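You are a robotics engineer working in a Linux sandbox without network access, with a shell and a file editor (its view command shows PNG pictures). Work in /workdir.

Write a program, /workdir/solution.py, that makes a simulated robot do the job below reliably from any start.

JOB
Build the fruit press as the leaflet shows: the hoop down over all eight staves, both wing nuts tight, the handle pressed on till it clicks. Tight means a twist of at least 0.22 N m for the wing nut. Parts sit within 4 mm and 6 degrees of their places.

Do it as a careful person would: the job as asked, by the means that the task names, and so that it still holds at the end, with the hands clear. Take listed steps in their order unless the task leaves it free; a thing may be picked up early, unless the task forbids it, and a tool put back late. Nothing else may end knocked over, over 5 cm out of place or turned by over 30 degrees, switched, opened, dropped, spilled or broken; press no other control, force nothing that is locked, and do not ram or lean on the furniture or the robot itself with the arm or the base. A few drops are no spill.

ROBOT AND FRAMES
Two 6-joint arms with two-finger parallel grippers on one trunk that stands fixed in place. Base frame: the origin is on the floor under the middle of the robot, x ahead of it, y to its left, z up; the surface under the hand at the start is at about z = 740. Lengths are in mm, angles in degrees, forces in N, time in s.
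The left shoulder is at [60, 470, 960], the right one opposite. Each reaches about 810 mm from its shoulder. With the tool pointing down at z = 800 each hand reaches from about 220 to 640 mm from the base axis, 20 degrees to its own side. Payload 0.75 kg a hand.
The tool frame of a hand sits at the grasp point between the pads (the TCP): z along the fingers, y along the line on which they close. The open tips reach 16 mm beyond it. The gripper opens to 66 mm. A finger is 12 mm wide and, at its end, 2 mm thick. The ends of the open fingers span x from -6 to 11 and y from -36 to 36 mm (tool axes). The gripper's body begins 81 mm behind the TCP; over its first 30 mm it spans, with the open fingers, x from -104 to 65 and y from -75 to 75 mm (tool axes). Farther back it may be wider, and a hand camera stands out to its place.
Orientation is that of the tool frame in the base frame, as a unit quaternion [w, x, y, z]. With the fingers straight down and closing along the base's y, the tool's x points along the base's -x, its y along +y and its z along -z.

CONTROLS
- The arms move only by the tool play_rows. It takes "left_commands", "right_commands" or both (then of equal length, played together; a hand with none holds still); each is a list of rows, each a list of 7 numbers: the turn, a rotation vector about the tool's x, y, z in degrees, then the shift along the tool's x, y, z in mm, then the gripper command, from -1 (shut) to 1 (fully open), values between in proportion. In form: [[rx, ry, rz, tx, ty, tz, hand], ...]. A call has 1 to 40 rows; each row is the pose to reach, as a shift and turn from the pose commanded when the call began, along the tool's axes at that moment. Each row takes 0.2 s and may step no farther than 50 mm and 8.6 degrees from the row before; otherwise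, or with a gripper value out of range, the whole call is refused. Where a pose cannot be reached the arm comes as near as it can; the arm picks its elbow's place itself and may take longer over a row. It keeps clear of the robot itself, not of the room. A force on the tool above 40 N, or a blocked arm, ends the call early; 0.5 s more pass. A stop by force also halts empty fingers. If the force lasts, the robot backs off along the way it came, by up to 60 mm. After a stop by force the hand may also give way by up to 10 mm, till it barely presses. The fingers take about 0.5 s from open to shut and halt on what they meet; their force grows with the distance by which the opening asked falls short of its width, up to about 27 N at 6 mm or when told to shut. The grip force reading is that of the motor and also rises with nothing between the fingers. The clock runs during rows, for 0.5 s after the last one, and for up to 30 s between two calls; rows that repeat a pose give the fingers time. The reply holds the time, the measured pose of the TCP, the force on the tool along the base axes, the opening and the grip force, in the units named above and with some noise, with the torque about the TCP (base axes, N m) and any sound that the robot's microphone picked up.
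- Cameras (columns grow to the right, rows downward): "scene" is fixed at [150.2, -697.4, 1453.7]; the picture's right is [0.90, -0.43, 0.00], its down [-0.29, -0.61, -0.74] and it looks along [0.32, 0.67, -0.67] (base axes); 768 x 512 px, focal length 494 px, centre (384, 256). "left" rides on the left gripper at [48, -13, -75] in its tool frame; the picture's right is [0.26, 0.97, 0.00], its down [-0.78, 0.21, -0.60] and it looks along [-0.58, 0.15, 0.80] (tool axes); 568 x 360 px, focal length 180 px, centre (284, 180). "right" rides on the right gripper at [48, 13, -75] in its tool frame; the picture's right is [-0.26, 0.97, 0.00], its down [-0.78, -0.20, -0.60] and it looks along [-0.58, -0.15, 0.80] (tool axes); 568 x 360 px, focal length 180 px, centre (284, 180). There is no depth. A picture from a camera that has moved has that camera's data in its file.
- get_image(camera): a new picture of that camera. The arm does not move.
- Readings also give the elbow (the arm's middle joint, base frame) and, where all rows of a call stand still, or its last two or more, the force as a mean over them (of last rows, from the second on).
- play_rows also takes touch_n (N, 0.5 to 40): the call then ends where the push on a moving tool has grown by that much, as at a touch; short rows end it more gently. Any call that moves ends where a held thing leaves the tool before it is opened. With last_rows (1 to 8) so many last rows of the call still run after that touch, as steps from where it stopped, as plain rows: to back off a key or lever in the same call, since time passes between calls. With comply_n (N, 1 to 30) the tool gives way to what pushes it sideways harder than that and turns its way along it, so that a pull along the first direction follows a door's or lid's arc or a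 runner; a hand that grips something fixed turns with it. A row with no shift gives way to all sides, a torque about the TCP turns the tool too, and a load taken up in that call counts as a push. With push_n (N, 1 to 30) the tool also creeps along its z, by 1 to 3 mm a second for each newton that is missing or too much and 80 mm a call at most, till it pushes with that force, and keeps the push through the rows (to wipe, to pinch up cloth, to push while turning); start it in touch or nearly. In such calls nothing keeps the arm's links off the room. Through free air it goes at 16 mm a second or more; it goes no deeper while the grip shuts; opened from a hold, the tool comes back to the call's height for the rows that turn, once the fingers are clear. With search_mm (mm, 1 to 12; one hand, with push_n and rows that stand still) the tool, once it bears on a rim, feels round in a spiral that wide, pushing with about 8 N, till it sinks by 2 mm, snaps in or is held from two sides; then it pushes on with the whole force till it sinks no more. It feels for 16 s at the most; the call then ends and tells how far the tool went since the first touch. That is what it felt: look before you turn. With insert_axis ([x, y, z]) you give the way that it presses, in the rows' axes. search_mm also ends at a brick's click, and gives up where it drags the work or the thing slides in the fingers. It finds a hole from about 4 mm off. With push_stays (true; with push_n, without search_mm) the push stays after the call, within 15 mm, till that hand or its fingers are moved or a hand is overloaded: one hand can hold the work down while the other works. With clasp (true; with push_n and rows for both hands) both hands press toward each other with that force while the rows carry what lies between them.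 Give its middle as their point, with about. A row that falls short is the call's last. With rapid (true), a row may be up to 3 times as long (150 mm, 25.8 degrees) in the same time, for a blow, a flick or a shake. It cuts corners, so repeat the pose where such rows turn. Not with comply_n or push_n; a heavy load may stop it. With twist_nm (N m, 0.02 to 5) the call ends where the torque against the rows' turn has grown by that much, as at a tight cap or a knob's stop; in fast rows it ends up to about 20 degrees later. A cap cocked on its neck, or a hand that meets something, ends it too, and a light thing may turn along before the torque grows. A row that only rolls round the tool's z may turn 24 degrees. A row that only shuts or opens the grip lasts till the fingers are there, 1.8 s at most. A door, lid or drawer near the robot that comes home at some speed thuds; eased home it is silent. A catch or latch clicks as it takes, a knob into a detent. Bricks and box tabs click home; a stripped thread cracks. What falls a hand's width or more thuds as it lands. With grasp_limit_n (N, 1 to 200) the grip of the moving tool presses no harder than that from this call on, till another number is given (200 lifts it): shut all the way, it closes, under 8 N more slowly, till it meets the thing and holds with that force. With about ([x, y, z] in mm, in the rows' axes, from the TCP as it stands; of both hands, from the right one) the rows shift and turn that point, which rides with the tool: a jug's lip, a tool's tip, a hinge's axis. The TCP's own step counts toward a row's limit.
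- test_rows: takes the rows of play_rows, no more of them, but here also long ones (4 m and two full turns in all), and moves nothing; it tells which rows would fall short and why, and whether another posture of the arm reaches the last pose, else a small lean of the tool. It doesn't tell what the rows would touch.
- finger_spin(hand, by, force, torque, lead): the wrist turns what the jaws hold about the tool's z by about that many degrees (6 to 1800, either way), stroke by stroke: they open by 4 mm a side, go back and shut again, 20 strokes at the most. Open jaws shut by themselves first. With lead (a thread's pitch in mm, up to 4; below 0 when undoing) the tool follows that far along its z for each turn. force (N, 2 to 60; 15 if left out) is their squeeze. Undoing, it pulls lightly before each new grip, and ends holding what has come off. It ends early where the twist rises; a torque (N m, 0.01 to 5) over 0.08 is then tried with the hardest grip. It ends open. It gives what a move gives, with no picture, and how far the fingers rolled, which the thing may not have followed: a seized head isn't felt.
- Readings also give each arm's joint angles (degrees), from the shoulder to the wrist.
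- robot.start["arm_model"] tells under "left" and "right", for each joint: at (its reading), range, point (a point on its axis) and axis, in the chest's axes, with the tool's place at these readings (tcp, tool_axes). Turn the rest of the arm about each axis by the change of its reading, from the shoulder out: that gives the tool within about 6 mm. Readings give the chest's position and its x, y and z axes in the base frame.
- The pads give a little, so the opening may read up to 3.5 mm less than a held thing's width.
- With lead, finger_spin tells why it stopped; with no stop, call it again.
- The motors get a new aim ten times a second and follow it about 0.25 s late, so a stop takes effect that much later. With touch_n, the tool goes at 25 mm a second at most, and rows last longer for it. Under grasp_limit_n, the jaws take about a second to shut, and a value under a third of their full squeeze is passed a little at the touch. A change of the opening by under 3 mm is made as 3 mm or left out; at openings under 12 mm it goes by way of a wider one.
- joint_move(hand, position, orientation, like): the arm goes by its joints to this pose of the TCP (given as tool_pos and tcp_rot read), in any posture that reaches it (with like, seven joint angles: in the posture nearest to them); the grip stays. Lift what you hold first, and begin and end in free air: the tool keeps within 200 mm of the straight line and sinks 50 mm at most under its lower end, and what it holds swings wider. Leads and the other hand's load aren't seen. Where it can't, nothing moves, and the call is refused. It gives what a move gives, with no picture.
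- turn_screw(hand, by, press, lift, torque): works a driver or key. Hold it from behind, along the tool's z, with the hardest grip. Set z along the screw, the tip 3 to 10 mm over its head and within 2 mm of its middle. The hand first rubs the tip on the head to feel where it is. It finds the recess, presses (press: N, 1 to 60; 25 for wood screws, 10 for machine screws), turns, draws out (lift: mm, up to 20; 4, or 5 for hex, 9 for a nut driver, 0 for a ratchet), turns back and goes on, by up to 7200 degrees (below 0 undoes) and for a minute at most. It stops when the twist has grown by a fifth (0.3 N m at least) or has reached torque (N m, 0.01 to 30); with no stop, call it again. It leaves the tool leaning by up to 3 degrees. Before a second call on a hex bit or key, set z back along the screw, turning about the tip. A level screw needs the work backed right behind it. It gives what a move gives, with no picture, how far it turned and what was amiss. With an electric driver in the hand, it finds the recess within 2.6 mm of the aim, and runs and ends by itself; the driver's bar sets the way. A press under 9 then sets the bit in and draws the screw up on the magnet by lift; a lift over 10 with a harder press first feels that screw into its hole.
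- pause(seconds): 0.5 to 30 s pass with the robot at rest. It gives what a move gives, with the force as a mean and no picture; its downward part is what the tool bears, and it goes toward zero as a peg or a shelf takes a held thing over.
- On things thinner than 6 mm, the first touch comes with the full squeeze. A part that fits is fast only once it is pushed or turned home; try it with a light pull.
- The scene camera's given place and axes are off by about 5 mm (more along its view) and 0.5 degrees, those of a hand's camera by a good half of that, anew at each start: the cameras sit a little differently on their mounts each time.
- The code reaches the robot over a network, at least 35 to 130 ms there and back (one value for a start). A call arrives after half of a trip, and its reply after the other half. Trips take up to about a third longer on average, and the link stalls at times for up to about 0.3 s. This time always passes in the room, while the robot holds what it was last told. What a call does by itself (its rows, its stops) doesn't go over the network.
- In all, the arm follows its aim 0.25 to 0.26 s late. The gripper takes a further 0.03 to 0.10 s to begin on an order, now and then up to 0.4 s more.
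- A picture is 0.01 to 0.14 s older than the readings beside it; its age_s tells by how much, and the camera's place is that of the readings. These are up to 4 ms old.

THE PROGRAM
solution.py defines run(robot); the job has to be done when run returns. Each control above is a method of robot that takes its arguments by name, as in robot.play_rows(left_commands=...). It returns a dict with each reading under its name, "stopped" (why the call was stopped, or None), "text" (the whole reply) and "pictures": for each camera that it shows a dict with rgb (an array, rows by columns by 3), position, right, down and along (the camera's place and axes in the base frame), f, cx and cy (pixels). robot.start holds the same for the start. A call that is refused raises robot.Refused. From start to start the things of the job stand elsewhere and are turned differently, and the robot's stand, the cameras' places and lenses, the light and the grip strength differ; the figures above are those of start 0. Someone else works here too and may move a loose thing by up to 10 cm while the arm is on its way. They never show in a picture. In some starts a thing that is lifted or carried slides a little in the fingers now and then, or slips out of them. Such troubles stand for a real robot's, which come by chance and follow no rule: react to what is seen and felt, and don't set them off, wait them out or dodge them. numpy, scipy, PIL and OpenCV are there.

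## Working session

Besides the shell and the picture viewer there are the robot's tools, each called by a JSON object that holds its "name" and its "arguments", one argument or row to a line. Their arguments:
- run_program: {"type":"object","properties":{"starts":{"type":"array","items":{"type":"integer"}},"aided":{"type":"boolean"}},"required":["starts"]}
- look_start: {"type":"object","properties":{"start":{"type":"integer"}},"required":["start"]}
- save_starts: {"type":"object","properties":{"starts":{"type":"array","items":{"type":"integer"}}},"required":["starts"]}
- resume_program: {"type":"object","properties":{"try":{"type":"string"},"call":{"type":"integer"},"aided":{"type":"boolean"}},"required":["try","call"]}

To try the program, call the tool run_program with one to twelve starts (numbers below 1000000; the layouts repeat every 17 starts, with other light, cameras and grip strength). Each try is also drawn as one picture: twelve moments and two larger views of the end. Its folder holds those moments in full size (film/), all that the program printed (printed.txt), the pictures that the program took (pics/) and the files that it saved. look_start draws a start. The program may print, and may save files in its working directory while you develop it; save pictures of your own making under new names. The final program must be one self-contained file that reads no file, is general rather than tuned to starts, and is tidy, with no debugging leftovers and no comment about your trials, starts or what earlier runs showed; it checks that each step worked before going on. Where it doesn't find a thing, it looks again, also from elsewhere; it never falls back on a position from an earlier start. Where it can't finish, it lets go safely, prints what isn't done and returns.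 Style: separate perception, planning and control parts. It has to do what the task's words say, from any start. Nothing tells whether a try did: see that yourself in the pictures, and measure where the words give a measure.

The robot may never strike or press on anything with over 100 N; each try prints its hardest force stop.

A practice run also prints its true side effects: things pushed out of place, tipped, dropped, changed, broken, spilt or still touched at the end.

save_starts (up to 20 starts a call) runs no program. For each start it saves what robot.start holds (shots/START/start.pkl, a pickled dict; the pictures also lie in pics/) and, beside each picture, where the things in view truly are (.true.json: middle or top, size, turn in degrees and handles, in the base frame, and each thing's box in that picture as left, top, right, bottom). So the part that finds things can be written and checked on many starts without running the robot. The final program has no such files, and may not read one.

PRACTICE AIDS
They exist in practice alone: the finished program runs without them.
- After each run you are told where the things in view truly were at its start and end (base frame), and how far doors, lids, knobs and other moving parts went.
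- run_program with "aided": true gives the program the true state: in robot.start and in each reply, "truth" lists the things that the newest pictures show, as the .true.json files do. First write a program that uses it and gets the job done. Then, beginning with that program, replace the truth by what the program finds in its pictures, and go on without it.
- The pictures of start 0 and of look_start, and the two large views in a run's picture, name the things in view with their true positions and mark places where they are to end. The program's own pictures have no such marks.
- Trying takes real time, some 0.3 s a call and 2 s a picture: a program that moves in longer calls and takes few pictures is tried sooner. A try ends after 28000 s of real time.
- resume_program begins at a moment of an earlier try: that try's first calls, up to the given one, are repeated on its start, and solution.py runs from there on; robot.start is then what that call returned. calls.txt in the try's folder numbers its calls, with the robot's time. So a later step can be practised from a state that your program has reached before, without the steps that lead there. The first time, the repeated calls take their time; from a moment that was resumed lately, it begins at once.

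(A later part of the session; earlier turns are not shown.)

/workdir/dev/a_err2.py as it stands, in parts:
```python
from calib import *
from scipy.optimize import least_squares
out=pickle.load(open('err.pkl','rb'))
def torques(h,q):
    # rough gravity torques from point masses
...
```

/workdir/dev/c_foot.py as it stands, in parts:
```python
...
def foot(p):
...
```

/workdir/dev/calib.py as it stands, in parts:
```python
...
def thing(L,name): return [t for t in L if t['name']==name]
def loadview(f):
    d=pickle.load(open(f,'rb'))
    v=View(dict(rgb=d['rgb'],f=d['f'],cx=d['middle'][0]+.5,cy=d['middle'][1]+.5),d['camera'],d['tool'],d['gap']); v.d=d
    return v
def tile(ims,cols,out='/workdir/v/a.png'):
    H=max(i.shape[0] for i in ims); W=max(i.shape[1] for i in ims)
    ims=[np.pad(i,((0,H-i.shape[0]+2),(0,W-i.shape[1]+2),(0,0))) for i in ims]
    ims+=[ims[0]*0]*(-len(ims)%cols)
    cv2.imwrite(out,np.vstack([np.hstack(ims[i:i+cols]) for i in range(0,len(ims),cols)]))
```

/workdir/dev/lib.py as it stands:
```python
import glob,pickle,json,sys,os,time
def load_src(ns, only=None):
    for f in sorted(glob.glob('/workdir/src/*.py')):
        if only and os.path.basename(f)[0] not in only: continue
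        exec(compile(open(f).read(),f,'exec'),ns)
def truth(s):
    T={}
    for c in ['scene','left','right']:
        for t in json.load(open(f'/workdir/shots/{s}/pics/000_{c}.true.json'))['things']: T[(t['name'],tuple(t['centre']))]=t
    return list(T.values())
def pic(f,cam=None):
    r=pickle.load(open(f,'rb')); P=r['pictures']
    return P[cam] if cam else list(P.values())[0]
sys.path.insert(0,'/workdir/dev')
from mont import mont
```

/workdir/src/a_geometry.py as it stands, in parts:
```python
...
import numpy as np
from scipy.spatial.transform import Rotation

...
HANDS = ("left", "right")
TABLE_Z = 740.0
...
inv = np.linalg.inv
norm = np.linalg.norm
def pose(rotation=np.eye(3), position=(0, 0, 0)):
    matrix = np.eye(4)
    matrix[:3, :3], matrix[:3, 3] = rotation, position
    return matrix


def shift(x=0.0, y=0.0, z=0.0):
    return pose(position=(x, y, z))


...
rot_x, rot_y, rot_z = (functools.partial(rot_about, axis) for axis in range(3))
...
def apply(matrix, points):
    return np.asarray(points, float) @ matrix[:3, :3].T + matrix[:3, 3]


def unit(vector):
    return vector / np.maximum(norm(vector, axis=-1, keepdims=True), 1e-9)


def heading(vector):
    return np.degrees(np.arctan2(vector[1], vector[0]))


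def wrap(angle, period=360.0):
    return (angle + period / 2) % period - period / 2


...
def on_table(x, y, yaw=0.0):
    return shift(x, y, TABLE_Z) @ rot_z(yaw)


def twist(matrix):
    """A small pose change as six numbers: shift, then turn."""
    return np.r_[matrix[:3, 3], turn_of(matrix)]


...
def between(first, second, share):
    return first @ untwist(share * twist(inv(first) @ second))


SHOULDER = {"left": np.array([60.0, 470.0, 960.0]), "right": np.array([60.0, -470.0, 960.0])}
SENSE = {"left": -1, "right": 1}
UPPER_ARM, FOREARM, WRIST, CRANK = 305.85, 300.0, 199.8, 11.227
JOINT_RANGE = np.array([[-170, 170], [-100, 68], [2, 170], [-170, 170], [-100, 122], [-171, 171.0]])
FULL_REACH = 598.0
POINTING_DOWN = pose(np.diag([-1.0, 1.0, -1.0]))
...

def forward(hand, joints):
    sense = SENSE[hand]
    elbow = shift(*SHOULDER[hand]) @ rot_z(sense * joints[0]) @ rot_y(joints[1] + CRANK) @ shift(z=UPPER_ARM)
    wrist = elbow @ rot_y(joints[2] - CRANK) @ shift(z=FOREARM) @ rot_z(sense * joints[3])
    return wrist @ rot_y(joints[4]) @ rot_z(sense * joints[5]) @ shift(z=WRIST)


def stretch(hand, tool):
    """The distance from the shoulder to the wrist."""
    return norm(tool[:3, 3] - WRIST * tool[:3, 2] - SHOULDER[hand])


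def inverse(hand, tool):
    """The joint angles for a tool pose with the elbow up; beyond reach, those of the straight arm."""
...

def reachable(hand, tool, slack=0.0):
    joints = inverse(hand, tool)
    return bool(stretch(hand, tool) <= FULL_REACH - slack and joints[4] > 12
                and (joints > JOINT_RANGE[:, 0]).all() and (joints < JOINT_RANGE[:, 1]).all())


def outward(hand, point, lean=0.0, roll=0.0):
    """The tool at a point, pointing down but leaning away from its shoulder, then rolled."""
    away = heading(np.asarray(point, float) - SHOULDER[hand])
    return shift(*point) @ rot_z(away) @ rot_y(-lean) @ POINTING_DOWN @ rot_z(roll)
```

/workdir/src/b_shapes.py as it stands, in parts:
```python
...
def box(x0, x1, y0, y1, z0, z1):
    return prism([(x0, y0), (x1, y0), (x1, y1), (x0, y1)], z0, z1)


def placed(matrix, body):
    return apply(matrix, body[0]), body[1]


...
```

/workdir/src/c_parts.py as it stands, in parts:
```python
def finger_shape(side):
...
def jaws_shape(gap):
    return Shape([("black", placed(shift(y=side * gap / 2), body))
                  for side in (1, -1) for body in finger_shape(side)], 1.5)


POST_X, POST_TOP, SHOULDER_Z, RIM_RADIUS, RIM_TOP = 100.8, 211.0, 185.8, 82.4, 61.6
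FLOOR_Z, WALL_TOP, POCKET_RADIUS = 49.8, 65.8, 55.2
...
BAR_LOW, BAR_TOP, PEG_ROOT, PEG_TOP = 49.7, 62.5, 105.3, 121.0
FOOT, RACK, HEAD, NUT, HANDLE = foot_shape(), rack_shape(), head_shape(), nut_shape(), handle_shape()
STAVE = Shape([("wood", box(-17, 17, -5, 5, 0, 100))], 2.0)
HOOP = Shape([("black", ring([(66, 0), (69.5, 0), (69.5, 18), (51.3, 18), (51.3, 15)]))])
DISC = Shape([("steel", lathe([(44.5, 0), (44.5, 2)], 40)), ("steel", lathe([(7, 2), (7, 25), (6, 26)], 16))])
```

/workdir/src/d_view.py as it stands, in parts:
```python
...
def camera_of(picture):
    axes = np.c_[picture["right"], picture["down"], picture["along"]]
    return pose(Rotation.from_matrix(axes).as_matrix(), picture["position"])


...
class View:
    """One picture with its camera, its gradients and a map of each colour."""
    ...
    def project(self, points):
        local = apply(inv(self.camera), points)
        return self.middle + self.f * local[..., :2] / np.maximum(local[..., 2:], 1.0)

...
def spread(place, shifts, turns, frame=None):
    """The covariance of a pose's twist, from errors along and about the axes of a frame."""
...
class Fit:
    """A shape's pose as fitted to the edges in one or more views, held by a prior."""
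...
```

View /workdir/v/a.png

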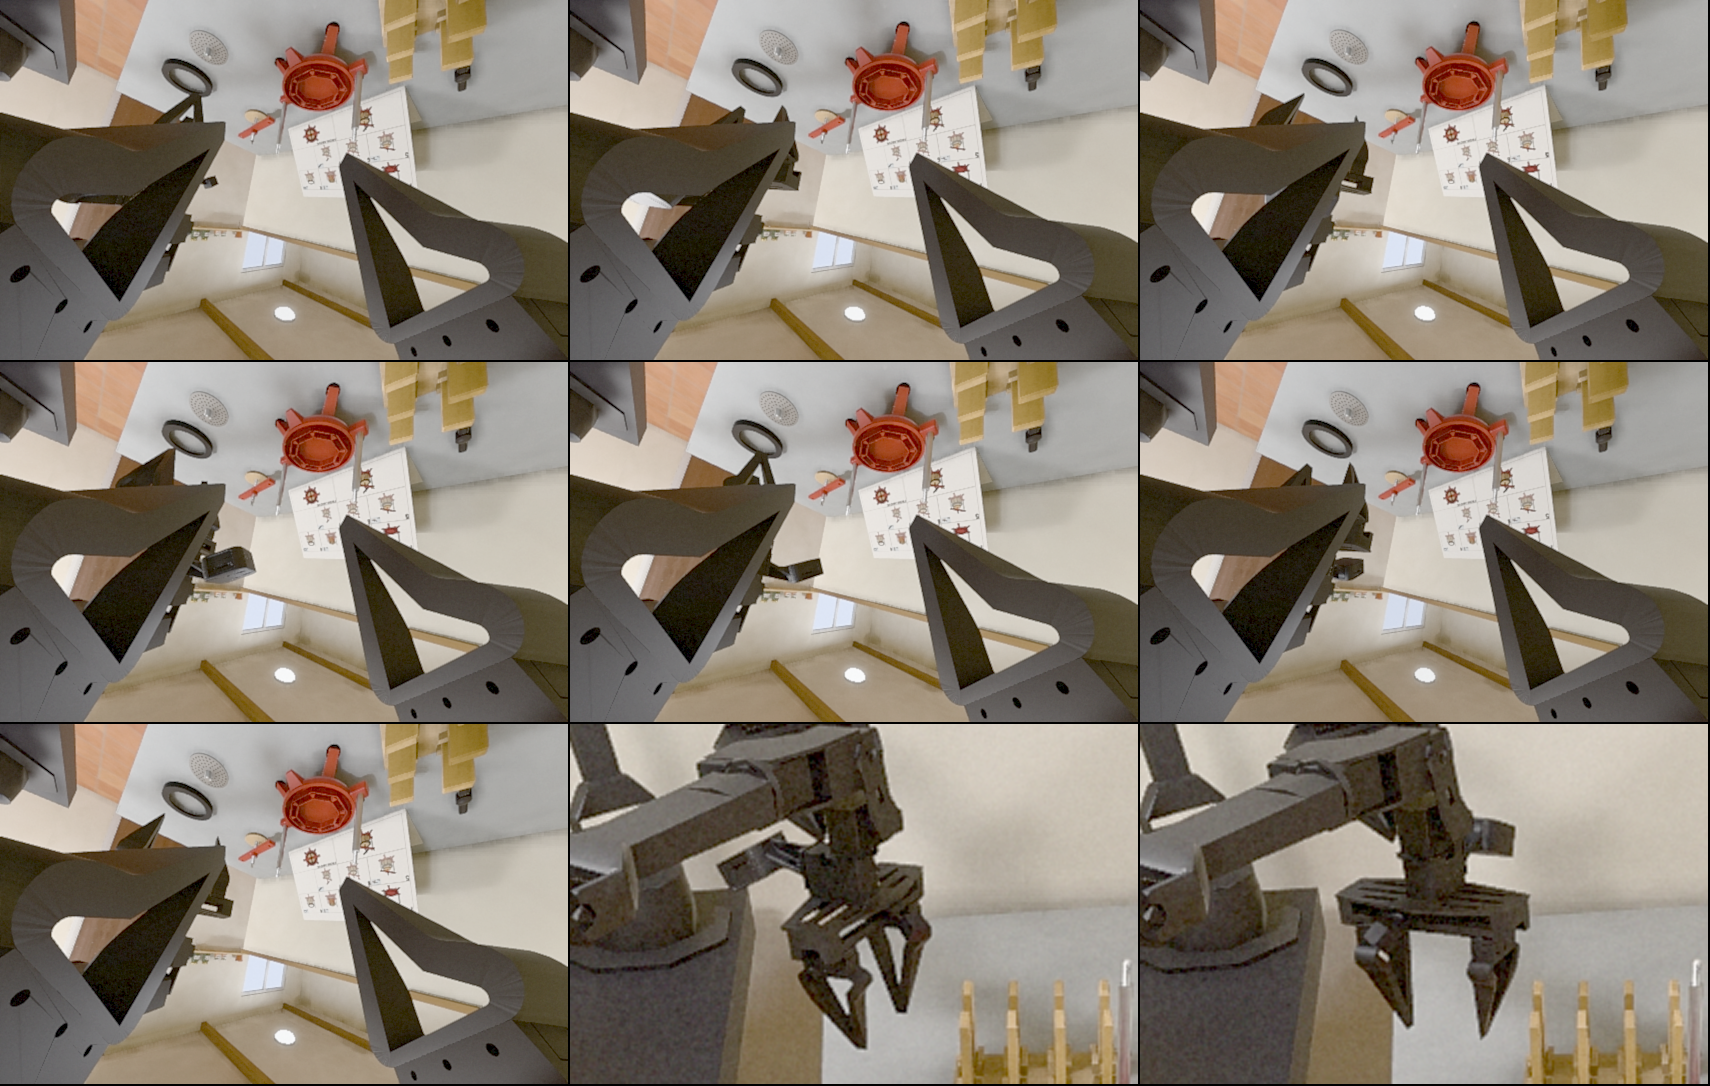

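```bash
cd /workdir/dev; cat > c_grip.py <<'E'
from calib import *
ims=[]
B=[box(-28,34,-75,75,-101,-81),box(36,60,3,23,-88,-68),box(-104,-58,-22,22,-135,-97),box(-60,-20,-20,20,-135,-101),box(-25,25,-25,25,-170,-101),box(-30,30,-35,35,-230,-170)]
for i in (1,3):
    v=loadview(f'/workdir/runs/010_start13/s{i}.view'); T=v.d['other']
    f=Fit([v],jaws_shape(66),T,spread(T,8,4),blurs=(6,4,2,1)); T=f.place; print(f.support)
    x,y=v.project(apply(T,(0,0,-100))).astype(int)
    x0,y0=x-90,max(y-100,0); sc=4.5
    im=cv2.resize((255*(v.rgb[y0:y0+190,x0:x0+180,::-1]/255.)**.5).astype(np.uint8),None,fx=sc,fy=sc,interpolation=cv2.INTER_CUBIC)
    for V,F in B:
        P=(v.project(apply(T,V))-(x0,y0)+.5)*sc
        for face in F: cv2.polylines(im,[P[face].astype(np.int32)],True,(0,255,255),1,cv2.LINE_AA)
    ims.append(im)
tile(ims,2)
E
python3 c_grip.py
```

```text
0.4229653379734974
0.4251536935888356
```

View /workdir/v/a.png

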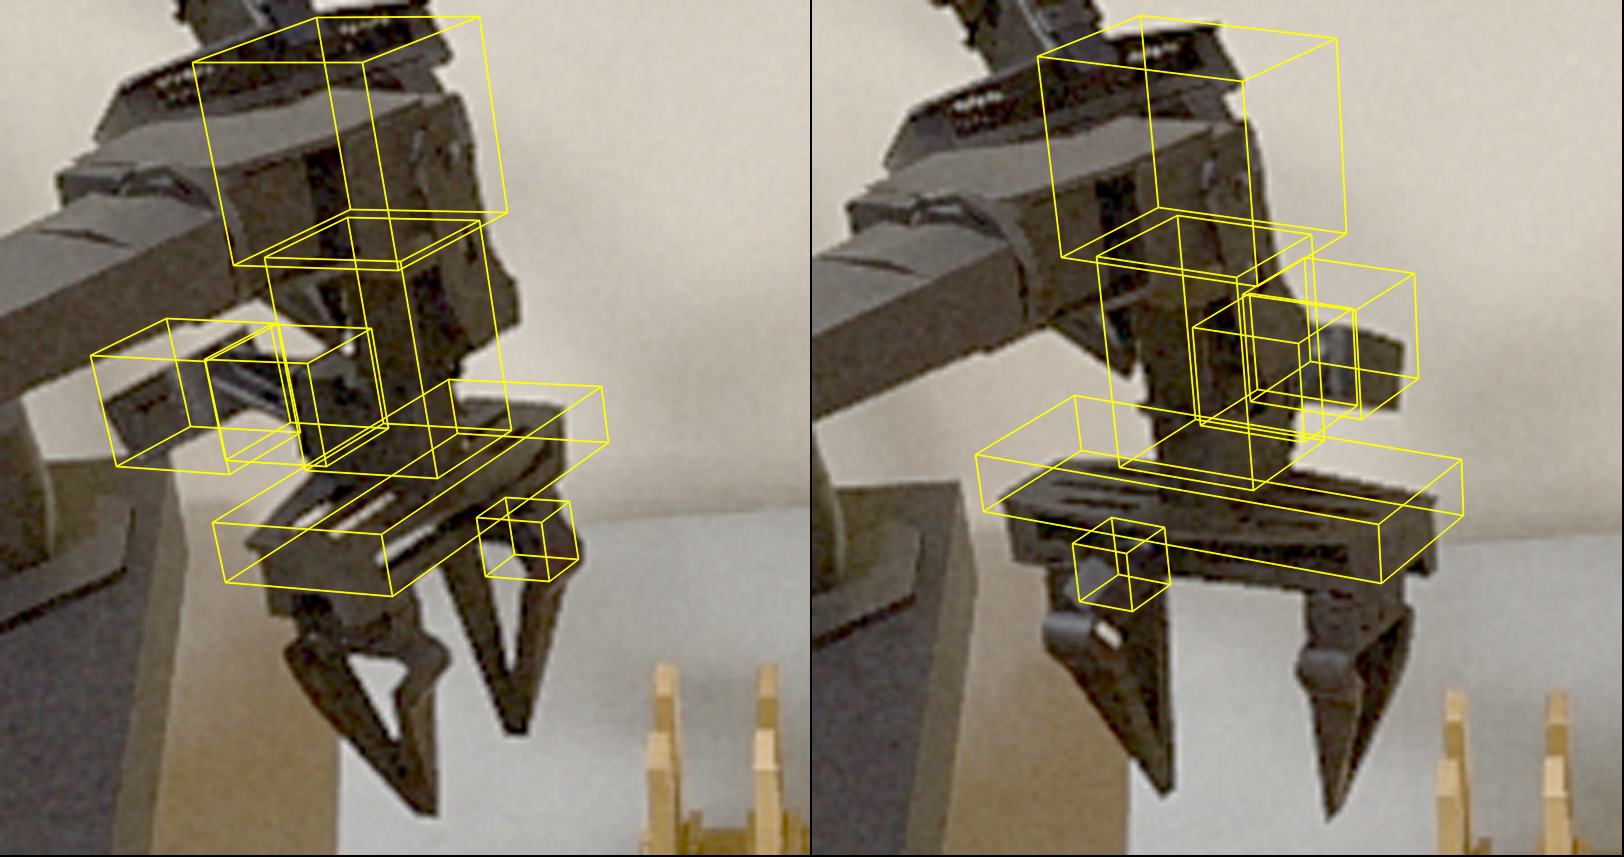

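```bash
cd /workdir; python3 - <<'E'
s=open('src/a_geometry.py').read()
s=s.replace("from scipy.spatial.transform import Rotation","from scipy.optimize import least_squares\nfrom scipy.spatial import cKDTree\nfrom scipy.spatial.transform import Rotation")
s=s.replace('''    return np.degrees(np.arctan2(vector[1], vector[0]))
''','''    return math.degrees(math.atan2(vector[1], vector[0]))
''')
s=s.replace('''def forward(hand, joints):
    sense = SENSE[hand]
    elbow = shift(*SHOULDER[hand]) @ rot_z(sense * joints[0]) @ rot_y(joints[1] + CRANK) @ shift(z=UPPER_ARM)
    wrist = elbow @ rot_y(joints[2] - CRANK) @ shift(z=FOREARM) @ rot_z(sense * joints[3])
''','''def elbow_of(hand, joints):
    return shift(*SHOULDER[hand]) @ rot_z(SENSE[hand] * joints[0]) @ rot_y(joints[1] + CRANK) @ shift(z=UPPER_ARM)


def forward(hand, joints):
    sense = SENSE[hand]
    wrist = elbow_of(hand, joints) @ rot_y(joints[2] - CRANK) @ shift(z=FOREARM) @ rot_z(sense * joints[3])
''')
old=s[s.index("def reachable("):s.index("def outward(")]
s=s.replace(old,'''def allowed(joints):
    return bool((joints > JOINT_RANGE[:, 0]).all() and (joints < JOINT_RANGE[:, 1]).all())


def reachable(hand, tool):
    return stretch(hand, tool) <= FULL_REACH and allowed(inverse(hand, tool))


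''')
s=s.replace("[[-170, 170], [-100, 68], [2, 170], [-170, 170], [-100, 122], [-171, 171.0]]","[[-60, 100], [-70, 68], [20, 150], [-120, 120], [15, 122], [-171, 171.0]]")
open('src/a_geometry.py','w').write(s)

s=open('src/b_shapes.py').read()
s+='''
    @functools.cached_property
    def cloud(self):
        """Points all over the surface, about 4 mm apart."""
        corners = self.vertices[self.triangles]
        areas = norm(np.cross(corners[:, 1] - corners[:, 0], corners[:, 2] - corners[:, 0]), axis=1) / 2
        corners = np.repeat(corners, np.round(areas / 8).astype(int), axis=0)
        shares = np.random.default_rng(0).dirichlet((1, 1, 1), len(corners))
        points = np.vstack([self.vertices, self.points, np.einsum("nk,nkj->nj", shares, corners)])
        return points[np.unique(np.floor(points / 4), axis=0, return_index=True)[1]]

    @functools.cached_property
    def boxes(self):
        return [box(*np.c_[self.vertices[hull].min(0), self.vertices[hull].max(0)].ravel()) for hull in self.hulls]


class Solid:
    """Six-sided convex blocks, each with a margin round it, for measuring clearances."""

    def __init__(self, blocks):
        self.corners = np.vstack([vertices for (vertices, _), _ in blocks])
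        self.margins = np.repeat([margin for _, margin in blocks], 8)
        planes = []
        for (vertices, faces), margin in blocks:
            for face in faces:
                normal = unit(np.cross(vertices[face], np.roll(vertices[face], -1, 0)).sum(0))
                planes.append([*normal, -(vertices @ normal).max() - margin])
        self.planes = np.array(planes, np.float32)

    def clearance(self, place, cloud, limit):
        corners = apply(place, self.corners)
        result = min(limit, (corners[:, 2] - self.margins).min() - TABLE_Z)
        border = limit + self.margins.max()
        near = cloud[((cloud > corners.min(0) - border) & (cloud < corners.max(0) + border)).all(1)]
        if len(near):
            heights = self.planes[:, :3] @ apply(inv(place), near).T.astype(np.float32) + self.planes[:, 3:]
            result = min(result, heights.reshape(-1, 6, len(near)).max(1).min())
        return float(result)
'''
open('src/b_shapes.py','w').write(s)

s=open('src/c_parts.py').read()
s=s.replace('''POST_X, POST_TOP''','''def gripper_blocks(hand, gap):
    camera_y = 13 * SENSE[hand]
    housing = [box(-27, 32, -72, 72, -101, -76), box(38, 65, camera_y - 13, camera_y + 13, -92, -68),
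               box(-104, -20, -22, 22, -137, -97), box(-27, 27, -27, 27, -170, -101), box(-33, 33, -35, 35, -230, -170)]
    blocks = [(block, 5.0) for block in housing]
    for side in (1, -1):
        for block in (finger_shape(side)[0], box(-27, 27, *sorted((7 * side, 34 * side)), -85, -41)):
            blocks.append((placed(shift(y=side * gap / 2), block), 0.0))
    return blocks


@functools.lru_cache(maxsize=None)
def gripper_solid(hand, gap):
    return Solid(gripper_blocks(hand, gap))


FOREARM_SOLID = Solid([(box(-28, 28, -30, 30, 0, FOREARM), 5.0)])
FINGERTIP = np.array([3.0, 0.0, 16.0])

POST_X, POST_TOP''',1)
s+='''

class Grasp:
    """A way to hold a part: the tool's pose in the part's frame.  A lean above 0 puts the camera underneath."""

    def __init__(self, name, centre, yaw, width, depth, lean, cost):
        self.name, self.width, self.lean, self.cost = name, width, lean, cost
        self.tool = (shift(*centre) @ rot_z(yaw) @ POINTING_DOWN @ rot_y(-lean)
                     @ shift(z=depth) @ shift(*-FINGERTIP))


def pinch(name, centre, yaw, width, depth, leans, cost=0.0, best=5.0):
    """The grasps that close on the same spots; the tips reach so deep past the centre."""
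    return [Grasp(name, centre, yaw, width, depth, lean, cost + ((lean - best) / 25) ** 2) for lean in leans]


def turns(count):
    return [rot_z(360 * k / count) for k in range(count)]


class Kind:
    """A kind of part: its shape and colour, the turns that leave it the same, and how it can be held."""

    def __init__(self, name, shape, colour, symmetry, grasps=()):
        self.name, self.shape, self.colour, self.symmetry, self.grasps = name, shape, colour, symmetry, grasps


KINDS = {kind.name: kind for kind in [
    Kind("foot", FOOT, "red", turns(1)),
    Kind("rack", RACK, "wood", turns(2)),
    Kind("disc", DISC, "steel", turns(24), pinch("knob", (0, 0, 17), 0, 14, 9, range(-10, 51, 10))),
    Kind("stave", STAVE, "wood", turns(2),
         pinch("faces", (0, 0, 91), 0, 10, 10, range(-15, 41, 5))
         + pinch("edges", (0, 0, 91), 90, 34, 10, range(-15, 41, 5))),
    Kind("hoop", HOOP, "black", turns(24),
         [grasp for yaw in (90, -90) for grasp in pinch("wall", (60.4, 0, 12), yaw, 18, 6, range(-10, 41, 10))]),
    Kind("head", HEAD, "red", turns(2),
         [grasp for yaw in range(0, 180, 15) for grasp in pinch("boss", (0, 0, 70), yaw, 27.6, 5, range(-10, 41, 10))]),
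    Kind("nut", NUT, "brass", turns(2),
         pinch("tips", (0, 0, 16), 90, 41, 4, [*range(-130, -39, 5), *range(40, 131, 5)], best=0)),
    Kind("handle", HANDLE, "black", turns(2), pinch("hub", (0, 0, 13), 90, 26, 7, range(-10, 51, 10))),
]}


class Thing:
    """A part as last seen.  rest is its pose over the spot that it stands on; doubt, how far off it may be."""

    def __init__(self, kind, place, rest=np.eye(4), doubt=8.0):
        self.kind, self.shape, self.colour = KINDS[kind], KINDS[kind].shape, KINDS[kind].colour
        self.place, self.rest, self.doubt = place, rest, doubt
        self.seat = None

    @property
    def centre(self):
        return apply(self.place, self.shape.centre)

    def levelled(self):
        """The nearest pose in which it rests as it should."""
        turned = self.place @ inv(self.rest)
        level = on_table(0, 0, heading((turned[0, 0] + turned[1, 1], turned[1, 0] - turned[0, 1]))) @ self.rest
        return shift(*(self.centre - apply(level, self.shape.centre))[:2]) @ level
'''
open('src/c_parts.py','w').write(s)
E
cat > src/f_plan.py <<'E'


# =============================================================================
# Planning: clearances, grasps, routes, and where to draw the foot
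# =============================================================================

TRAVEL_MARGIN = 22.0
STAND = np.array([(x, y, z) for x in (150, 185) for y in range(-600, 601, 15) for z in (745, 765, 785)], float)


def cloud_of(things):
    return np.vstack([STAND] + [apply(thing.place, thing.shape.cloud) for thing in things])


def arm_clearance(hand, joints, solid, cloud, limit):
    forearm = elbow_of(hand, joints) @ rot_y(joints[2] - CRANK)
    return min(solid.clearance(forward(hand, joints), cloud, limit), FOREARM_SOLID.clearance(forearm, cloud, limit))


def posture_cost(hand, tools):
    """How awkward the worst of these poses is for the arm; infinite if one is out of reach."""
    reach = max(stretch(hand, tool) for tool in tools)
    if reach > FULL_REACH - 3:
        return np.inf
    joints = np.array([inverse(hand, tool) for tool in tools])
    if not all(allowed(row + way * 2) for row in joints for way in (-1, 1)):
        return np.inf
    return (max(0, reach - 555) / 25) ** 2 + (max(0, 40 - joints[:, 4].min()) / 12) ** 2 + (
        max(0, np.abs(joints[:, 5]).max() - 130) / 30) ** 2 + (np.abs(joints[:, 3]).max() / 70) ** 2


class Stance:
    """The hand at a part where it is taken or left: whether it fits there, and how wide it may open."""

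    def __init__(self, hand, grasp, place, lift):
        self.hand, self.grasp, self.place = hand, grasp, place
        self.tool = place @ grasp.tool
        self.tools = [self.tool, shift(z=lift) @ self.tool, self.tool @ shift(z=-25), self.tool @ shift(z=-55)]
        self.cost = posture_cost(hand, self.tools)
        self.opening = None

    def check(self, around, own):
        """Adds the cost of tight room, among the things around and at the part itself."""
        whole = np.vstack([around, apply(self.place, own)])
        joints = [inverse(self.hand, tool) for tool in self.tools]
        shut = gripper_solid(self.hand, round(self.grasp.width))
        carried = arm_clearance(self.hand, joints[1], shut, around, 8)
        best = np.inf
        for spare in (24, 16, 10):
            opening = min(round(self.grasp.width) + spare, 66)
            solid = gripper_solid(self.hand, opening)
            room = min([carried] + [arm_clearance(self.hand, joints[k], solid, whole, 8) for k in (0, 2, 3)])
            cost = ((8 - room) / 3) ** 2 if room > 1.0 else np.inf
            if cost < best:
                best, self.opening = cost, opening
            if room >= 8 or carried <= 1.0:
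                break
        self.cost += best
        return self


def best_stance(hand, grasp, places, lift, around, own):
    """The cheapest stance for any of the places, which come with a cost each; None if there is none."""
    stances = []
    for place, cost in places:
        stances.append(Stance(hand, grasp, place, lift))
        stances[-1].cost += cost
    best, bound = None, np.inf
    for stance in sorted(stances, key=lambda stance: stance.cost):
        if stance.cost >= bound:
            break
        if stance.check(around, own).cost < bound:
            best, bound = stance, stance.cost
    return best


class Transfer:
    """One hand takes a thing at one stance and leaves it at another."""

    def __init__(self, take, leave):
        self.take, self.leave, self.hand, self.grasp = take, leave, take.hand, take.grasp
        self.cost = take.cost + leave.cost + take.grasp.cost


def plan_transfer(thing, goals, others, lift, hands=HANDS, grasps=None):
    """The cheapest way to bring a thing to one of the goals, each a pose with a cost; None if there is none."""
    around, own = cloud_of(others), thing.shape.cloud
    starts = [(thing.place @ same, 0.0) for same in thing.kind.symmetry]
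    best = None
    for grasp in sorted(grasps or thing.kind.grasps, key=lambda grasp: grasp.cost):
        for hand in hands:
            if best and grasp.cost >= best.cost:
                return best
            take = best_stance(hand, grasp, starts, 30, around, own)
            leave = take and best_stance(hand, grasp, goals, lift, around, own)
            if leave and (best is None or Transfer(take, leave).cost < best.cost):
                best = Transfer(take, leave)
    return best


def alike(kind, place):
    return [(place @ same, 0.0) for same in kind.symmetry]


def sweep(first, second, step=1.5):
    count = int(np.abs((second - first) * (1, 1, 1, 0.6, 0.6, 0.4)).max() / step) + 1
    return [first + (second - first) * (k + 1) / count for k in range(count)]


def plan_route(hand, start, goal, solid, cloud):
    """Joint poses from start to goal that keep clear of the cloud; None if there are none."""
    ends = [(forward(hand, joints)[:3, 3], arm_clearance(hand, joints, solid, cloud, TRAVEL_MARGIN))
            for joints in (start, goal)]
    known = {}

    def clear(joints):
        point = forward(hand, joints)[:3, 3]
        margin = min([TRAVEL_MARGIN] + [room - 3 + 0.12 * max(0, norm(point - end) - 25) for end, room in ends])
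        return arm_clearance(hand, joints, solid, cloud, TRAVEL_MARGIN + 1) >= margin

    def free(first, second):
        key = (first.tobytes(), second.tobytes())
        if key not in known:
            steps = sweep(first, second)
            known[key] = all(clear(joints) for joints in steps[len(steps) // 2::6] + steps)
        return known[key]

    def exits(joints):
        tool = forward(hand, joints)
        straight = [inverse(hand, moved) for moved in (shift(z=50) @ tool, shift(z=100) @ tool, tool @ shift(z=-70))
                    if reachable(hand, moved)]
        ways = [[joints]] + [[joints, lifted] for lifted in straight]
        return ways + [way + [raised] for way in ways for angle in (7, 14, 22, 32)
                       for raised in [np.clip(way[-1] + (0, -angle, 0, 0, angle, 0), *JOINT_RANGE.T)]]

    def length(route):
        return sum(norm((b - a) * (1, 1, 1, 0.4, 0.4, 0.2)) + 2 for a, b in zip(route, route[1:]))

    routes = sorted((out + back[::-1] for out in exits(start) for back in exits(goal)), key=length)
    for route in routes:
        legs = list(zip(route, route[1:]))
        if all(free(*leg) for leg in sorted(legs, key=lambda leg: (leg[0].tobytes(), leg[1].tobytes()) not in known)):
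            return route[1:]
    return None
E
cat > src/h_control.py <<'E'


# =============================================================================
# Control: the arms, the grippers and the cameras
# =============================================================================

class Trouble(Exception):
    """A step did not go as it should."""


class Stopped(Trouble):
    """A move ended early."""


def tool_of(reply, hand):
    w, x, y, z = reply[hand + "_tcp_rot"]
    return pose(Rotation.from_quat([x, y, z, w]).as_matrix(), reply[hand + "_tool_pos"])


def true_tool(hand, joints, errors):
    """Where the tool is at these readings, given the errors of the joints, the stand and the tool."""
    return shift(*errors[6:9]) @ forward(hand, joints + errors[:6]) @ shift(*errors[9:])


class Arm:
    """One arm.  Poses are true ones, as far as the errors of its readings are known."""

    def __init__(self, robot, hand):
        self.robot, self.hand = robot, hand
        self.errors, self.lead = np.zeros(12), np.zeros(6)
        self.read(robot.start)
        self.aim, self.opening, self.load = self.joints, 66.0, None
        self.mount = self.given_mount = inv(tool_of(robot.start, hand)) @ camera_of(robot.start["pictures"][hand])

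    @property
    def tool(self):
        return true_tool(self.hand, self.joints, self.errors)

    def joints_for(self, tool):
        return inverse(self.hand, shift(*-self.errors[6:9]) @ tool @ shift(*-self.errors[9:])) - self.errors[:6]

    def read(self, reply):
        self.reply, self.joints = reply, inverse(self.hand, tool_of(reply, self.hand))
        self.gap = max(reply[self.hand + "_finger_gap"], 0.0)
        self.force = np.array(reply[self.hand + "_contact_force"])

    def call(self, name, **arguments):
        try:
            self.read(getattr(self.robot, name)(**arguments))
        except self.robot.Refused as refusal:
            raise Trouble(f"{name} was refused: {refusal}") from refusal
        return self.reply

    def jump(self, joints):
        """Goes to a posture by the robot's own joint move, after which its aim is known exactly."""
        tool = forward(self.hand, joints)
        x, y, z, w = Rotation.from_matrix(tool[:3, :3]).as_quat().tolist()
        self.call("joint_move", hand=self.hand, position=tool[:3, 3].tolist(), orientation=[w, x, y, z])
        self.aim, self.lead = joints, np.zeros(6)

    def play(self, aims, **options):
        """Runs through the aims, one a row."""
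        while aims:
            start, rows = inv(forward(self.hand, self.aim)), []
            for aim in aims[:40]:
                change = twist(start @ forward(self.hand, aim))
                if rows and norm(change[3:]) > 172:
                    break
                rows.append([*change[3:].tolist(), *change[:3].tolist(), self.opening / 33.0 - 1])
            reply = self.call("play_rows", **{self.hand + "_commands": rows}, **options)
            if reply["stopped"] or "out of reach" in reply["text"]:
                self.aim, self.lead = self.joints, np.zeros(6)
                raise Stopped(reply["stopped"] or "a pose was out of reach")
            self.aim, aims = aims[len(rows) - 1], aims[len(rows):]

    def follow(self, postures, stride=36.0, **options):
        """Runs through the postures on straight lines of the joints."""
        aims, last = [], self.aim
        for posture in postures:
            for count in itertools.count(1):
                leg = [last + (posture - last) * k / count for k in range(count + 1)]
                tools = [forward(self.hand, joints) for joints in leg]
                steps = np.array([twist(inv(a) @ b) for a, b in zip(tools, tools[1:])])
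                if norm(steps[:, :3], axis=1).max() < stride and norm(steps[:, 3:], axis=1).max() < 8.2:
                    break
            aims, last = aims + leg[1:], posture
        self.play(aims, **options)

    def step(self, target, gain=0.7, stride=12.0, **options):
        """Goes straight to a pose; the aim leads by what the joints have lagged so far."""
        wanted, start = self.joints_for(target), true_tool(self.hand, self.aim - self.lead, self.errors)
        count = int(norm(target[:3, 3] - start[:3, 3]) / 25) + 1
        line = [self.joints_for(between(start, target, (k + 1) / count)) + self.lead for k in range(count)]
        self.follow([np.maximum(aim, (-999, -999, CRANK + 6, -999, 5, -999)) for aim in line], stride, **options)
        self.lead = np.clip(self.lead + gain * (wanted - self.joints), -MOST_LEAD, MOST_LEAD)

    def miss(self, target, point):
        return apply(self.tool, point) - apply(target, point)

    def settle(self, target, point=FINGERTIP, across=1.0, upward=2.0, tries=5):
        """Steps to a pose till a point of the tool is as near to its place as asked."""
        for _ in range(tries):
            self.step(target)
            miss = self.miss(target, point)
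            if norm(miss[:2]) < across and abs(miss[2]) < upward:
                return True
        return False

    def ease(self):
        """Aims nearly where the arm is, so that it neither creeps nor presses."""
        self.lead = np.clip(0.3 * (self.aim - self.joints), -0.25, 0.25) + SAG
        self.follow([self.joints + self.lead])

    def grip(self, opening, **options):
        self.opening = float(np.clip(opening, 0, 66))
        self.play([self.aim] * 2, **options)
        return self.gap

    def look(self):
        picture = self.robot.get_image(camera=self.hand)["pictures"][self.hand]
        self.joints = inverse(self.hand, camera_of(picture) @ inv(self.given_mount))
        view = View(picture, self.tool @ self.mount, self.tool, self.gap)
        view.joints = self.joints
        return view

    def find_mount(self, picture):
        """Finds where the camera truly sits, from the fingers in its picture."""
        view = View(picture)
        tool = view.camera @ inv(self.given_mount)
        fit = Fit([view], jaws_shape(self.gap), tool, spread(tool, (2.5, 2.5, 4), 0.3, view.camera),
                  blurs=(10, 7, 5, 3, 2, 1, 1))
        self.mount = inv(fit.place) @ view.camera
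        return fit.support


MOST_LEAD = np.array([1.2, 3.0, 2.5, 2.5, 2.0, 2.0])
SAG = np.array([0.0, -0.2, -0.2, 0.0, 0.0, 0.0])
E
cat > dev/t_plan.py <<'E'
from calib import *
exec(open('/workdir/dev/world.py').read())
for s in map(int,sys.argv[1:]):
    W=world_from_truth(truth(s)); foot=W[0]; foot.place=on_table(365,-25,-90); foot.doubt=1
    W=[t for t in W if t.kind.name not in('nut',)]
    def show(n,p,t0): print(n,p and (p.hand,p.grasp.name,p.grasp.lean,round(p.take.cost,1),round(p.leave.cost,1),p.take.opening,p.leave.opening),round(time.time()-t0,2))
    for name,z,lift in (('disc',FLOOR_Z,30),('stave',0,30),('hoop',135,35),('head',SHOULDER_Z-BAR_LOW,40),('handle',SHOULDER_Z-BAR_LOW+105,35)):
        ts=[t for t in W if t.kind.name==name]
        ts.sort(key=lambda t:-norm(t.centre-SHOULDER['left']))
        for t,k in zip(ts,(0,2,4,6,1,3,5,7)):
            t0=time.time(); g=foot.place@(shift(z=z) if name!='stave' else rot_z(45*k-90)@shift(0,POCKET_RADIUS,FLOOR_Z))
            p=plan_transfer(t,alike(t.kind,g),[o for o in W if o is not t],lift); show(name+str(k),p,t0)
            if p:
                t0=time.time(); cl=cloud_of([o for o in W if o is not t]); h=p.hand
                sol=Solid(gripper_blocks(h,p.grasp.width)+[(placed(inv(p.grasp.tool),b),0) for b in t.shape.boxes])
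                r=plan_route(h,inverse(h,p.take.tools[1]),inverse(h,p.leave.tools[1]),sol,cl); print('   route',r and len(r),round(time.time()-t0,2))
            t.place=g
E
cat > dev/world.py <<'E'
NAMES={'press foot':'foot','strainer disc':'disc','stave':'stave','hoop':'hoop','press head':'head','wing nut':'nut','press handle':'handle','stave rack':'rack'}
LYING_NUT=shift(0,11,9)@rot_x(90)
def true_place(t):
    k=NAMES[t['name']]; z=t['foot_top_z'][0]-TABLE_Z
    rest=shift(z=z) if z>1 else np.eye(4)
    if k=='nut' and t['tilt']>60: rest=LYING_NUT
    return on_table(*t['centre'][:2],t['yaw'])@(shift(0,13.5) if k=='foot' else rest),rest
def world_from_truth(L):
    return [Thing(NAMES[t['name']],*true_place(t)) for t in sorted(L,key=lambda t:t['name']!='press foot')]
E
cd dev; python3 t_plan.py 0 13
```

```text
disc0 ('right', 'knob', 10, np.float64(2.2), np.float64(0.7), 24, 38) 1.9
   route None 0.2
stave0 ('left', 'edges', 30, np.float64(0.0), np.float64(0.1), 58, 58) 0.05
   route 2 0.12
stave2 ('left', 'edges', 30, np.float64(0.2), np.float64(0.8), 58, 58) 0.07
   route 3 0.23
stave4 ('left', 'edges', 5, np.float64(0.5), np.float64(1.3), 58, 58) 0.51
   route 2 0.11
stave6 ('left', 'edges', 15, np.float64(0.0), np.float64(0.0), 58, 58) 0.1
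   route 4 0.63
stave1 None 0.19
stave3 ('left', 'faces', 10, np.float64(0.0), np.float64(0.1), 34, 34) 0.07
   route 2 0.1
stave5 ('left', 'faces', 0, np.float64(0.0), np.float64(0.0), 34, 34) 0.14
   route 2 0.26
stave7 ('left', 'faces', 20, np.float64(0.1), np.float64(0.0), 34, 34) 0.1
   route None 2.57
hoop0 ('right', 'wall', 0, np.float64(0.8), np.float64(0.0), 42, 42) 1.81
   route 4 0.61
head0 ('right', 'boss', 10, np.float64(0.0), np.float64(0.0), 52, 52) 0.8
   route 3 0.41
handle0 ('left', 'hub', 40, np.float64(2.5), np.float64(0.8), 50, 50) 0.21
   route 4 0.25
disc0 ('right', 'knob', 0, np.float64(0.6), np.float64(0.6), 38, 38) 2.05
   route 5 0.86
stave0 ('left', 'edges', 30, np.float64(0.1), np.float64(0.1), 58, 58) 0.08
   route 3 0.17
stave2 ('left', 'faces', 25, np.float64(0.7), np.float64(0.2), 34, 34) 0.16
   route 4 0.21
stave4 ('left', 'edges', 5, np.float64(0.2), np.float64(1.3), 58, 58) 0.5
   route 4 1.69
stave6 ('left', 'faces', 10, np.float64(0.0), np.float64(0.0), 34, 34) 0.07
   route 4 0.81
stave1 None 0.22
stave3 ('left', 'faces', 10, np.float64(0.0), np.float64(0.1), 34, 34) 0.07
   route 3 0.3
stave5 ('left', 'faces', 0, np.float64(0.0), np.float64(0.0), 34, 34) 0.14
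   route 3 0.35
stave7 ('left', 'faces', 20, np.float64(0.1), np.float64(0.0), 34, 34) 0.1
   route None 1.48
hoop0 ('right', 'wall', 0, np.float64(0.8), np.float64(0.0), 42, 42) 1.78
   route 4 0.55
head0 ('right', 'boss', 30, np.float64(0.6), np.float64(0.4), 52, 52) 1.19
   route 2 0.18
handle0 None 0.0
```

```bash
cd /workdir; python3 -c "
import pickle
d=pickle.load(open('shots/0/start.pkl','rb'))
print([j['range'] for j in d['arm_model']['left']['joints']] if 'joints' in d['arm_model']['left'] else d['arm_model']['left'])
"
python3 - <<'E'
s=open('src/c_parts.py').read()
s=s.replace('''        for block in (finger_shape(side)[0], box(-27, 27, *sorted((7 * side, 34 * side)), -85, -41)):
''','''        knuckle = box(8, 27, *sorted((7 * side, 27 * side)), -59, -40)
        for block in (*finger_shape(side)[:2], knuckle):
''')
s=s.replace('''pinch("hub", (0, 0, 13), 90, 26, 7, range(-10, 51, 10))),''','''pinch("hub", (0, 0, 13), 90, 26, 7, range(-10, 51, 10))
         + pinch("bar", (0, -35, 11), 90, 14, 5, range(-40, 51, 10), 8)
         + pinch("bar", (0, 35, 11), 90, 14, 5, range(-40, 51, 10), 8)),''')
open('src/c_parts.py','w').write(s)
s=open('src/f_plan.py').read()
s=s.replace('''def plan_route(hand, start, goal, solid, cloud):
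    """Joint poses from start to goal that keep clear of the cloud; None if there are none."""
''','''def plan_route(hand, start, goal, solid, cloud, widening):
    """Postures from start to goal that keep clear of the cloud, the more so the farther from the ends; or None."""
''').replace("0.12 * max(0","widening * max(0")
s=s.replace('''        straight = [inverse(hand, moved) for moved in (shift(z=50) @ tool, shift(z=100) @ tool, tool @ shift(z=-70))
                    if reachable(hand, moved)]
''','''        moves = [shift(z=50) @ tool, shift(z=100) @ tool, tool @ shift(z=-70)]
        if ends[joints is goal][1] < 8:
            moves += [shift(*side[:2, 0] * 30, 20) @ tool for side in turns(8)]
        straight = [inverse(hand, moved) for moved in moves if reachable(hand, moved)]
''').replace("for angle in (7, 14, 22, 32)","for angle in (9, 18, 30)")
s=s.replace('''    routes = sorted((out + back[::-1] for out in exits(start) for back in exits(goal)), key=length)
    for route in routes:
        legs = list(zip(route, route[1:]))
        if all(free(*leg) for leg in sorted(legs, key=lambda leg: (leg[0].tobytes(), leg[1].tobytes()) not in known)):
            return route[1:]
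    return None
''','''    for out, back in sorted(itertools.product(exits(start), exits(goal)), key=lambda two: length(two[0] + two[1][::-1])):
        if all(free(*leg) for leg in [*zip(out, out[1:]), *zip(back, back[1:]), (out[-1], back[-1])]):
            return out[1:] + back[::-1]
    return None


FOOTPRINT = np.array([(0, 0, 86), (100, 0, 20), (-100, 0, 20), (0, -102, 14),
                      *[(x, y, 16) for x in (-70, 70) for y in (-70, 70)]], float)
GRID_CORNER, GRID_SIZE, GRID_STEP = np.array([100.0, -700.0]), (200, 350), 4.0


def cells_of(points):
    cells = np.round((points[..., :2] - GRID_CORNER) / GRID_STEP).astype(int)
    return np.clip(cells[..., 0], 0, GRID_SIZE[0] - 1), np.clip(cells[..., 1], 0, GRID_SIZE[1] - 1)


def distance_map(points):
    """How far each spot of the table is from the nearest of the points, seen from above."""
    free = np.ones(GRID_SIZE, np.uint8)
    free[cells_of(points)] = 0
    return cv2.distanceTransform(free, cv2.DIST_L2, 5) * GRID_STEP


def planar(place):
    return np.array([place[0, 3], place[1, 3], heading(place[:2, 0])])


def spots_on_foot(states, local):
    """Where points of the foot lie for each of its states (x, y, yaw)."""
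    spots = (states[..., :1] + 1j * states[..., 1:2]
             + np.exp(1j * np.radians(states[..., 2:])) * (local[:, 0] + 1j * local[:, 1]))
    return np.stack([spots.real, spots.imag], -1)


def foot_room(states, distances):
    return (distances[cells_of(spots_on_foot(states, FOOTPRINT))] - FOOTPRINT[:, 2]).min(-1)


def station_cost(states, stave_hand):
    """How badly the foot stands for the work: both posts have to be in reach from straight above."""
    posts = spots_on_foot(states, np.array([(POST_X, 0), (-POST_X, 0)]))
    post_reach = np.minimum(*[norm(posts - SHOULDER[hand][:2], axis=-1) for hand in HANDS])
    cost = ((np.maximum(post_reach - 520, 0) / 12) ** 2).sum(-1) + (np.maximum(355 - states[..., 0], 0) / 8) ** 2
    for hand in HANDS:
        cost += (np.maximum(norm(states[..., :2] - SHOULDER[hand][:2], axis=-1) - 555, 0) / 25) ** 2
    toward = SHOULDER[stave_hand][:2] - states[..., :2]
    askew = wrap(np.degrees(np.arctan2(toward[..., 1], toward[..., 0])) - states[..., 2], 180)
    return cost + (np.maximum(np.abs(askew) - 10, 0) / 25) ** 2


def drawn(states, angles, ways, count):
    """The foot's states, 10 mm apart, as its rim is pinched at these angles and drawn these ways."""
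    path = [states + 0.0 * np.stack([angles + ways] * 3, -1)]
    for _ in range(count):
        radial = np.radians(path[-1][..., 2] + angles)
        spin = 10 * np.sin(np.radians(ways) - radial) * RIM_RADIUS / (RIM_RADIUS ** 2 + 100.0 ** 2)
        path.append(path[-1] + np.stack([10 * np.cos(np.radians(ways)) + spin * RIM_RADIUS * np.sin(radial),
                                         10 * np.sin(np.radians(ways)) - spin * RIM_RADIUS * np.cos(radial),
                                         np.degrees(spin)], -1))
    return np.stack(path, -2)


def rim_grasps(place, angle, hand):
    """Pinches on the foot's rim, leaning toward the shoulder."""
    for lean, yaw in itertools.product((0, 8, 16, 24), (90, -90)):
        grasp = Grasp("rim", (0, 0, 0), angle + yaw, 6, 0, 0, (lean / 12) ** 2)
        spot = rot_z(angle) @ shift(RIM_RADIUS, 0, RIM_TOP - 8)
        away = rot_z(heading((place @ spot)[:3, 3] - SHOULDER[hand]) - planar(place)[2])
        grasp.tool = shift(*spot[:3, 3]) @ away @ rot_y(-lean) @ inv(away) @ grasp.tool
        yield grasp


def best_rim_stance(foot, angle, around):
    stances = [best_stance(hand, grasp, [(foot.place, grasp.cost)], 0, around, foot.shape.cloud)
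               for hand in HANDS for grasp in rim_grasps(foot.place, angle, hand)]
    return min(filter(None, stances), key=lambda stance: stance.cost, default=None)


def plan_draw(foot, others, stave_hand):
    """The best next pull on the foot: its stance, the states on the way, and the things that lie in it; or None."""
    state = planar(foot.place)
    fixed = cloud_of([thing for thing in others if thing.kind.name in ("rack", "stave")])
    stances = {angle: best_rim_stance(foot, angle, fixed) for angle in range(0, 360, 10)}
    angles = np.array([angle for angle, stance in stances.items() if stance])
    if not len(angles):
        return None
    paths = drawn(state, angles[:, None], np.arange(0, 360, 4.0), 30)
    cost = station_cost(paths, stave_hand)
    gain_needed = cost[0, 0, 0] - 1.5
    cost += 0.03 * np.arange(31) + 0.15 * np.array([stances[angle].cost for angle in angles])[:, None, None]
    room = foot_room(paths, distance_map(fixed))
    cost[np.minimum.accumulate(room, -1) < min(25, room[0, 0, 0] - 2)] = np.inf
    touched = {}
    for thing in others:
        if thing.kind.name not in ("rack", "stave"):
            room = foot_room(paths, distance_map(apply(thing.place, thing.shape.cloud)))
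            touched[thing] = np.minimum.accumulate(room, -1) < min(28, room[0, 0, 0] - 2)
            cost += touched[thing] * {"nut": 0.0, "disc": 0.3}.get(thing.kind.name, 2.0)
    row, way, count = np.unravel_index(cost.argmin(), cost.shape)
    if count == 0 or station_cost(paths[row, way, count], stave_hand) > gain_needed:
        return None
    return stances[angles[row]], paths[row, way, :count + 1], [
        thing for thing, hit in touched.items() if hit[row, way, count]]
''')
open('src/f_plan.py','w').write(s)
E
cat > dev/t_draw.py <<'E'
from calib import *
exec(open('/workdir/dev/world.py').read())
for s in range(17):
    W=world_from_truth(truth(s)); foot=W[0]; print(s,planar(foot.place).round())
    for i in range(4):
        t0=time.time(); p=plan_draw(foot,W[1:],'left')
        if not p: break
        st,path,hit=p; foot.place=on_table(*path[-1]); W=[t for t in W if t not in hit]
        print('   ',st.hand,round(st.cost,1),st.opening,'rim at',round(heading(st.tool[:3,3]-st.place[:3,3])),len(path),path[-1].round(),round(float(station_cost(path[-1],'left')),1),[t.kind.name for t in hit],round(time.time()-t0,1))
E
cd dev; python3 t_draw.py
```

```text
{'at': [26.5, 4.23, 0.0, 91.67, 0.08, 85.32, 26.32], 'range': [[-175.0, 175.0], [-104.0, 70.0], [0.0, 0.0], [2.0, 178.0], [-175.0, 175.0], [-105.0, 126.0], [-175.0, 175.0]], 'point': [[60.0, 470.0, -48.0], [60.0, 470.0, 0.0], [60.0, 470.0, 0.0], [132.9, 433.6, 294.8], [311.0, 344.8, 274.2], [400.0, 300.5, 263.9], [397.9, 301.3, 159.2]], 'axis': [[0.0, 0.0, -1.0], [0.4463, 0.8949, 0.0], [0.0, 0.0, 0.0], [0.4463, 0.8949, 0.0], [-0.8902, 0.4439, 0.1028], [0.4461, 0.895, -0.0014], [0.0197, -0.0082, 0.9998]], 'slides': [False, False, False, False, False, False, False], 'tcp': [396.1, 302.1, 64.2], 'tool_axes': [[-0.9998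, 0.0022, 0.0189], [0.0023, 1.0, 0.0082], [-0.0189, 0.0082, -0.9998]]}
0 [527. -43.  98.]
    left 4.2 16 rim at 150 19 [357.   1. 112.] 0.0 ['disc', 'nut'] 2.5
1 [454.  -5. -79.]
    left 2.7 16 rim at 152 11 [363.  -1. -65.] 0.1 ['nut'] 3.6
2 [454. -38. -90.]
    left 2.5 16 rim at 142 13 [356. -42. -67.] 2.1 ['nut'] 3.5
3 [469.  -7. -86.]
    left 2.5 16 rim at 146 14 [354.   1. -66.] 0.0 ['disc', 'nut'] 3.1
4 [508.  -9. -92.]
    left 2.5 16 rim at 140 18 [359.   1. -65.] 0.0 ['nut'] 2.3
5 [ 630. -114.  -81.]
    right 6.2 16 rim at 154 30 [353. -50. -63.] 2.9 ['disc', 'nut'] 1.0
    right 4.9 16 rim at -11 6 [355. -20. -49.] 0.5 [] 4.9
6 [519. -57. 101.]
    left 4.8 16 rim at 161 18 [352. -41. 112.] 2.0 ['disc'] 2.4
7 [507. -57. -85.]
    left 4.0 16 rim at 147 17 [361.   0. -75.] 0.1 ['nut'] 2.7
8 [ 443.  -85. -170.]
    right 4.4 16 rim at -93 18 [ 348.  -40. -216.] 2.6 ['nut'] 3.6
    right 5.4 16 rim at -172 5 [361. -18. 133.] 1.0 [] 5.0
9 [508. -52. -94.]
    left 6.1 16 rim at 119 21 [351. -37. -52.] 1.6 ['nut', 'nut'] 2.5
    right 2.8 16 rim at -105 4 [355.  -8. -54.] 0.1 [] 5.0
10 [499. -38. -87.]
    left 2.7 16 rim at 145 17 [353. -13. -67.] 0.2 ['disc', 'nut'] 2.6
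11 [536.  -9.  37.]
    left 4.8 16 rim at 91 27 [356.  -5. 101.] 0.2 ['disc', 'nut'] 2.0
12 [568. -78. 102.]
    left 9.3 22 rim at 162 23 [352. -38. 109.] 1.7 ['disc', 'nut'] 1.6
    left 4.7 16 rim at 57 5 [356.  -3. 115.] 0.0 ['nut'] 4.9
13 [578. -31. -90.]
    left 5.9 16 rim at 151 24 [359.  -4. -70.] 0.0 ['nut', 'nut'] 1.3
14 [508. -60.  69.]
    left 4.5 16 rim at 112 20 [362.  -3. 105.] 0.1 ['disc', 'nut'] 2.7
15 [ 598. -108. -113.]
    right 8.5 16 rim at -178 27 [ 347.  -50. -122.] 15.1 ['disc', 'nut', 'nut'] 1.2
    right 5.8 16 rim at -62 4 [ 357.  -34. -114.] 5.8 [] 4.8
16 [523. -18. -84.]
    left 2.7 16 rim at 148 19 [357.  -1. -62.] 0.0 ['nut', 'nut'] 2.3
```

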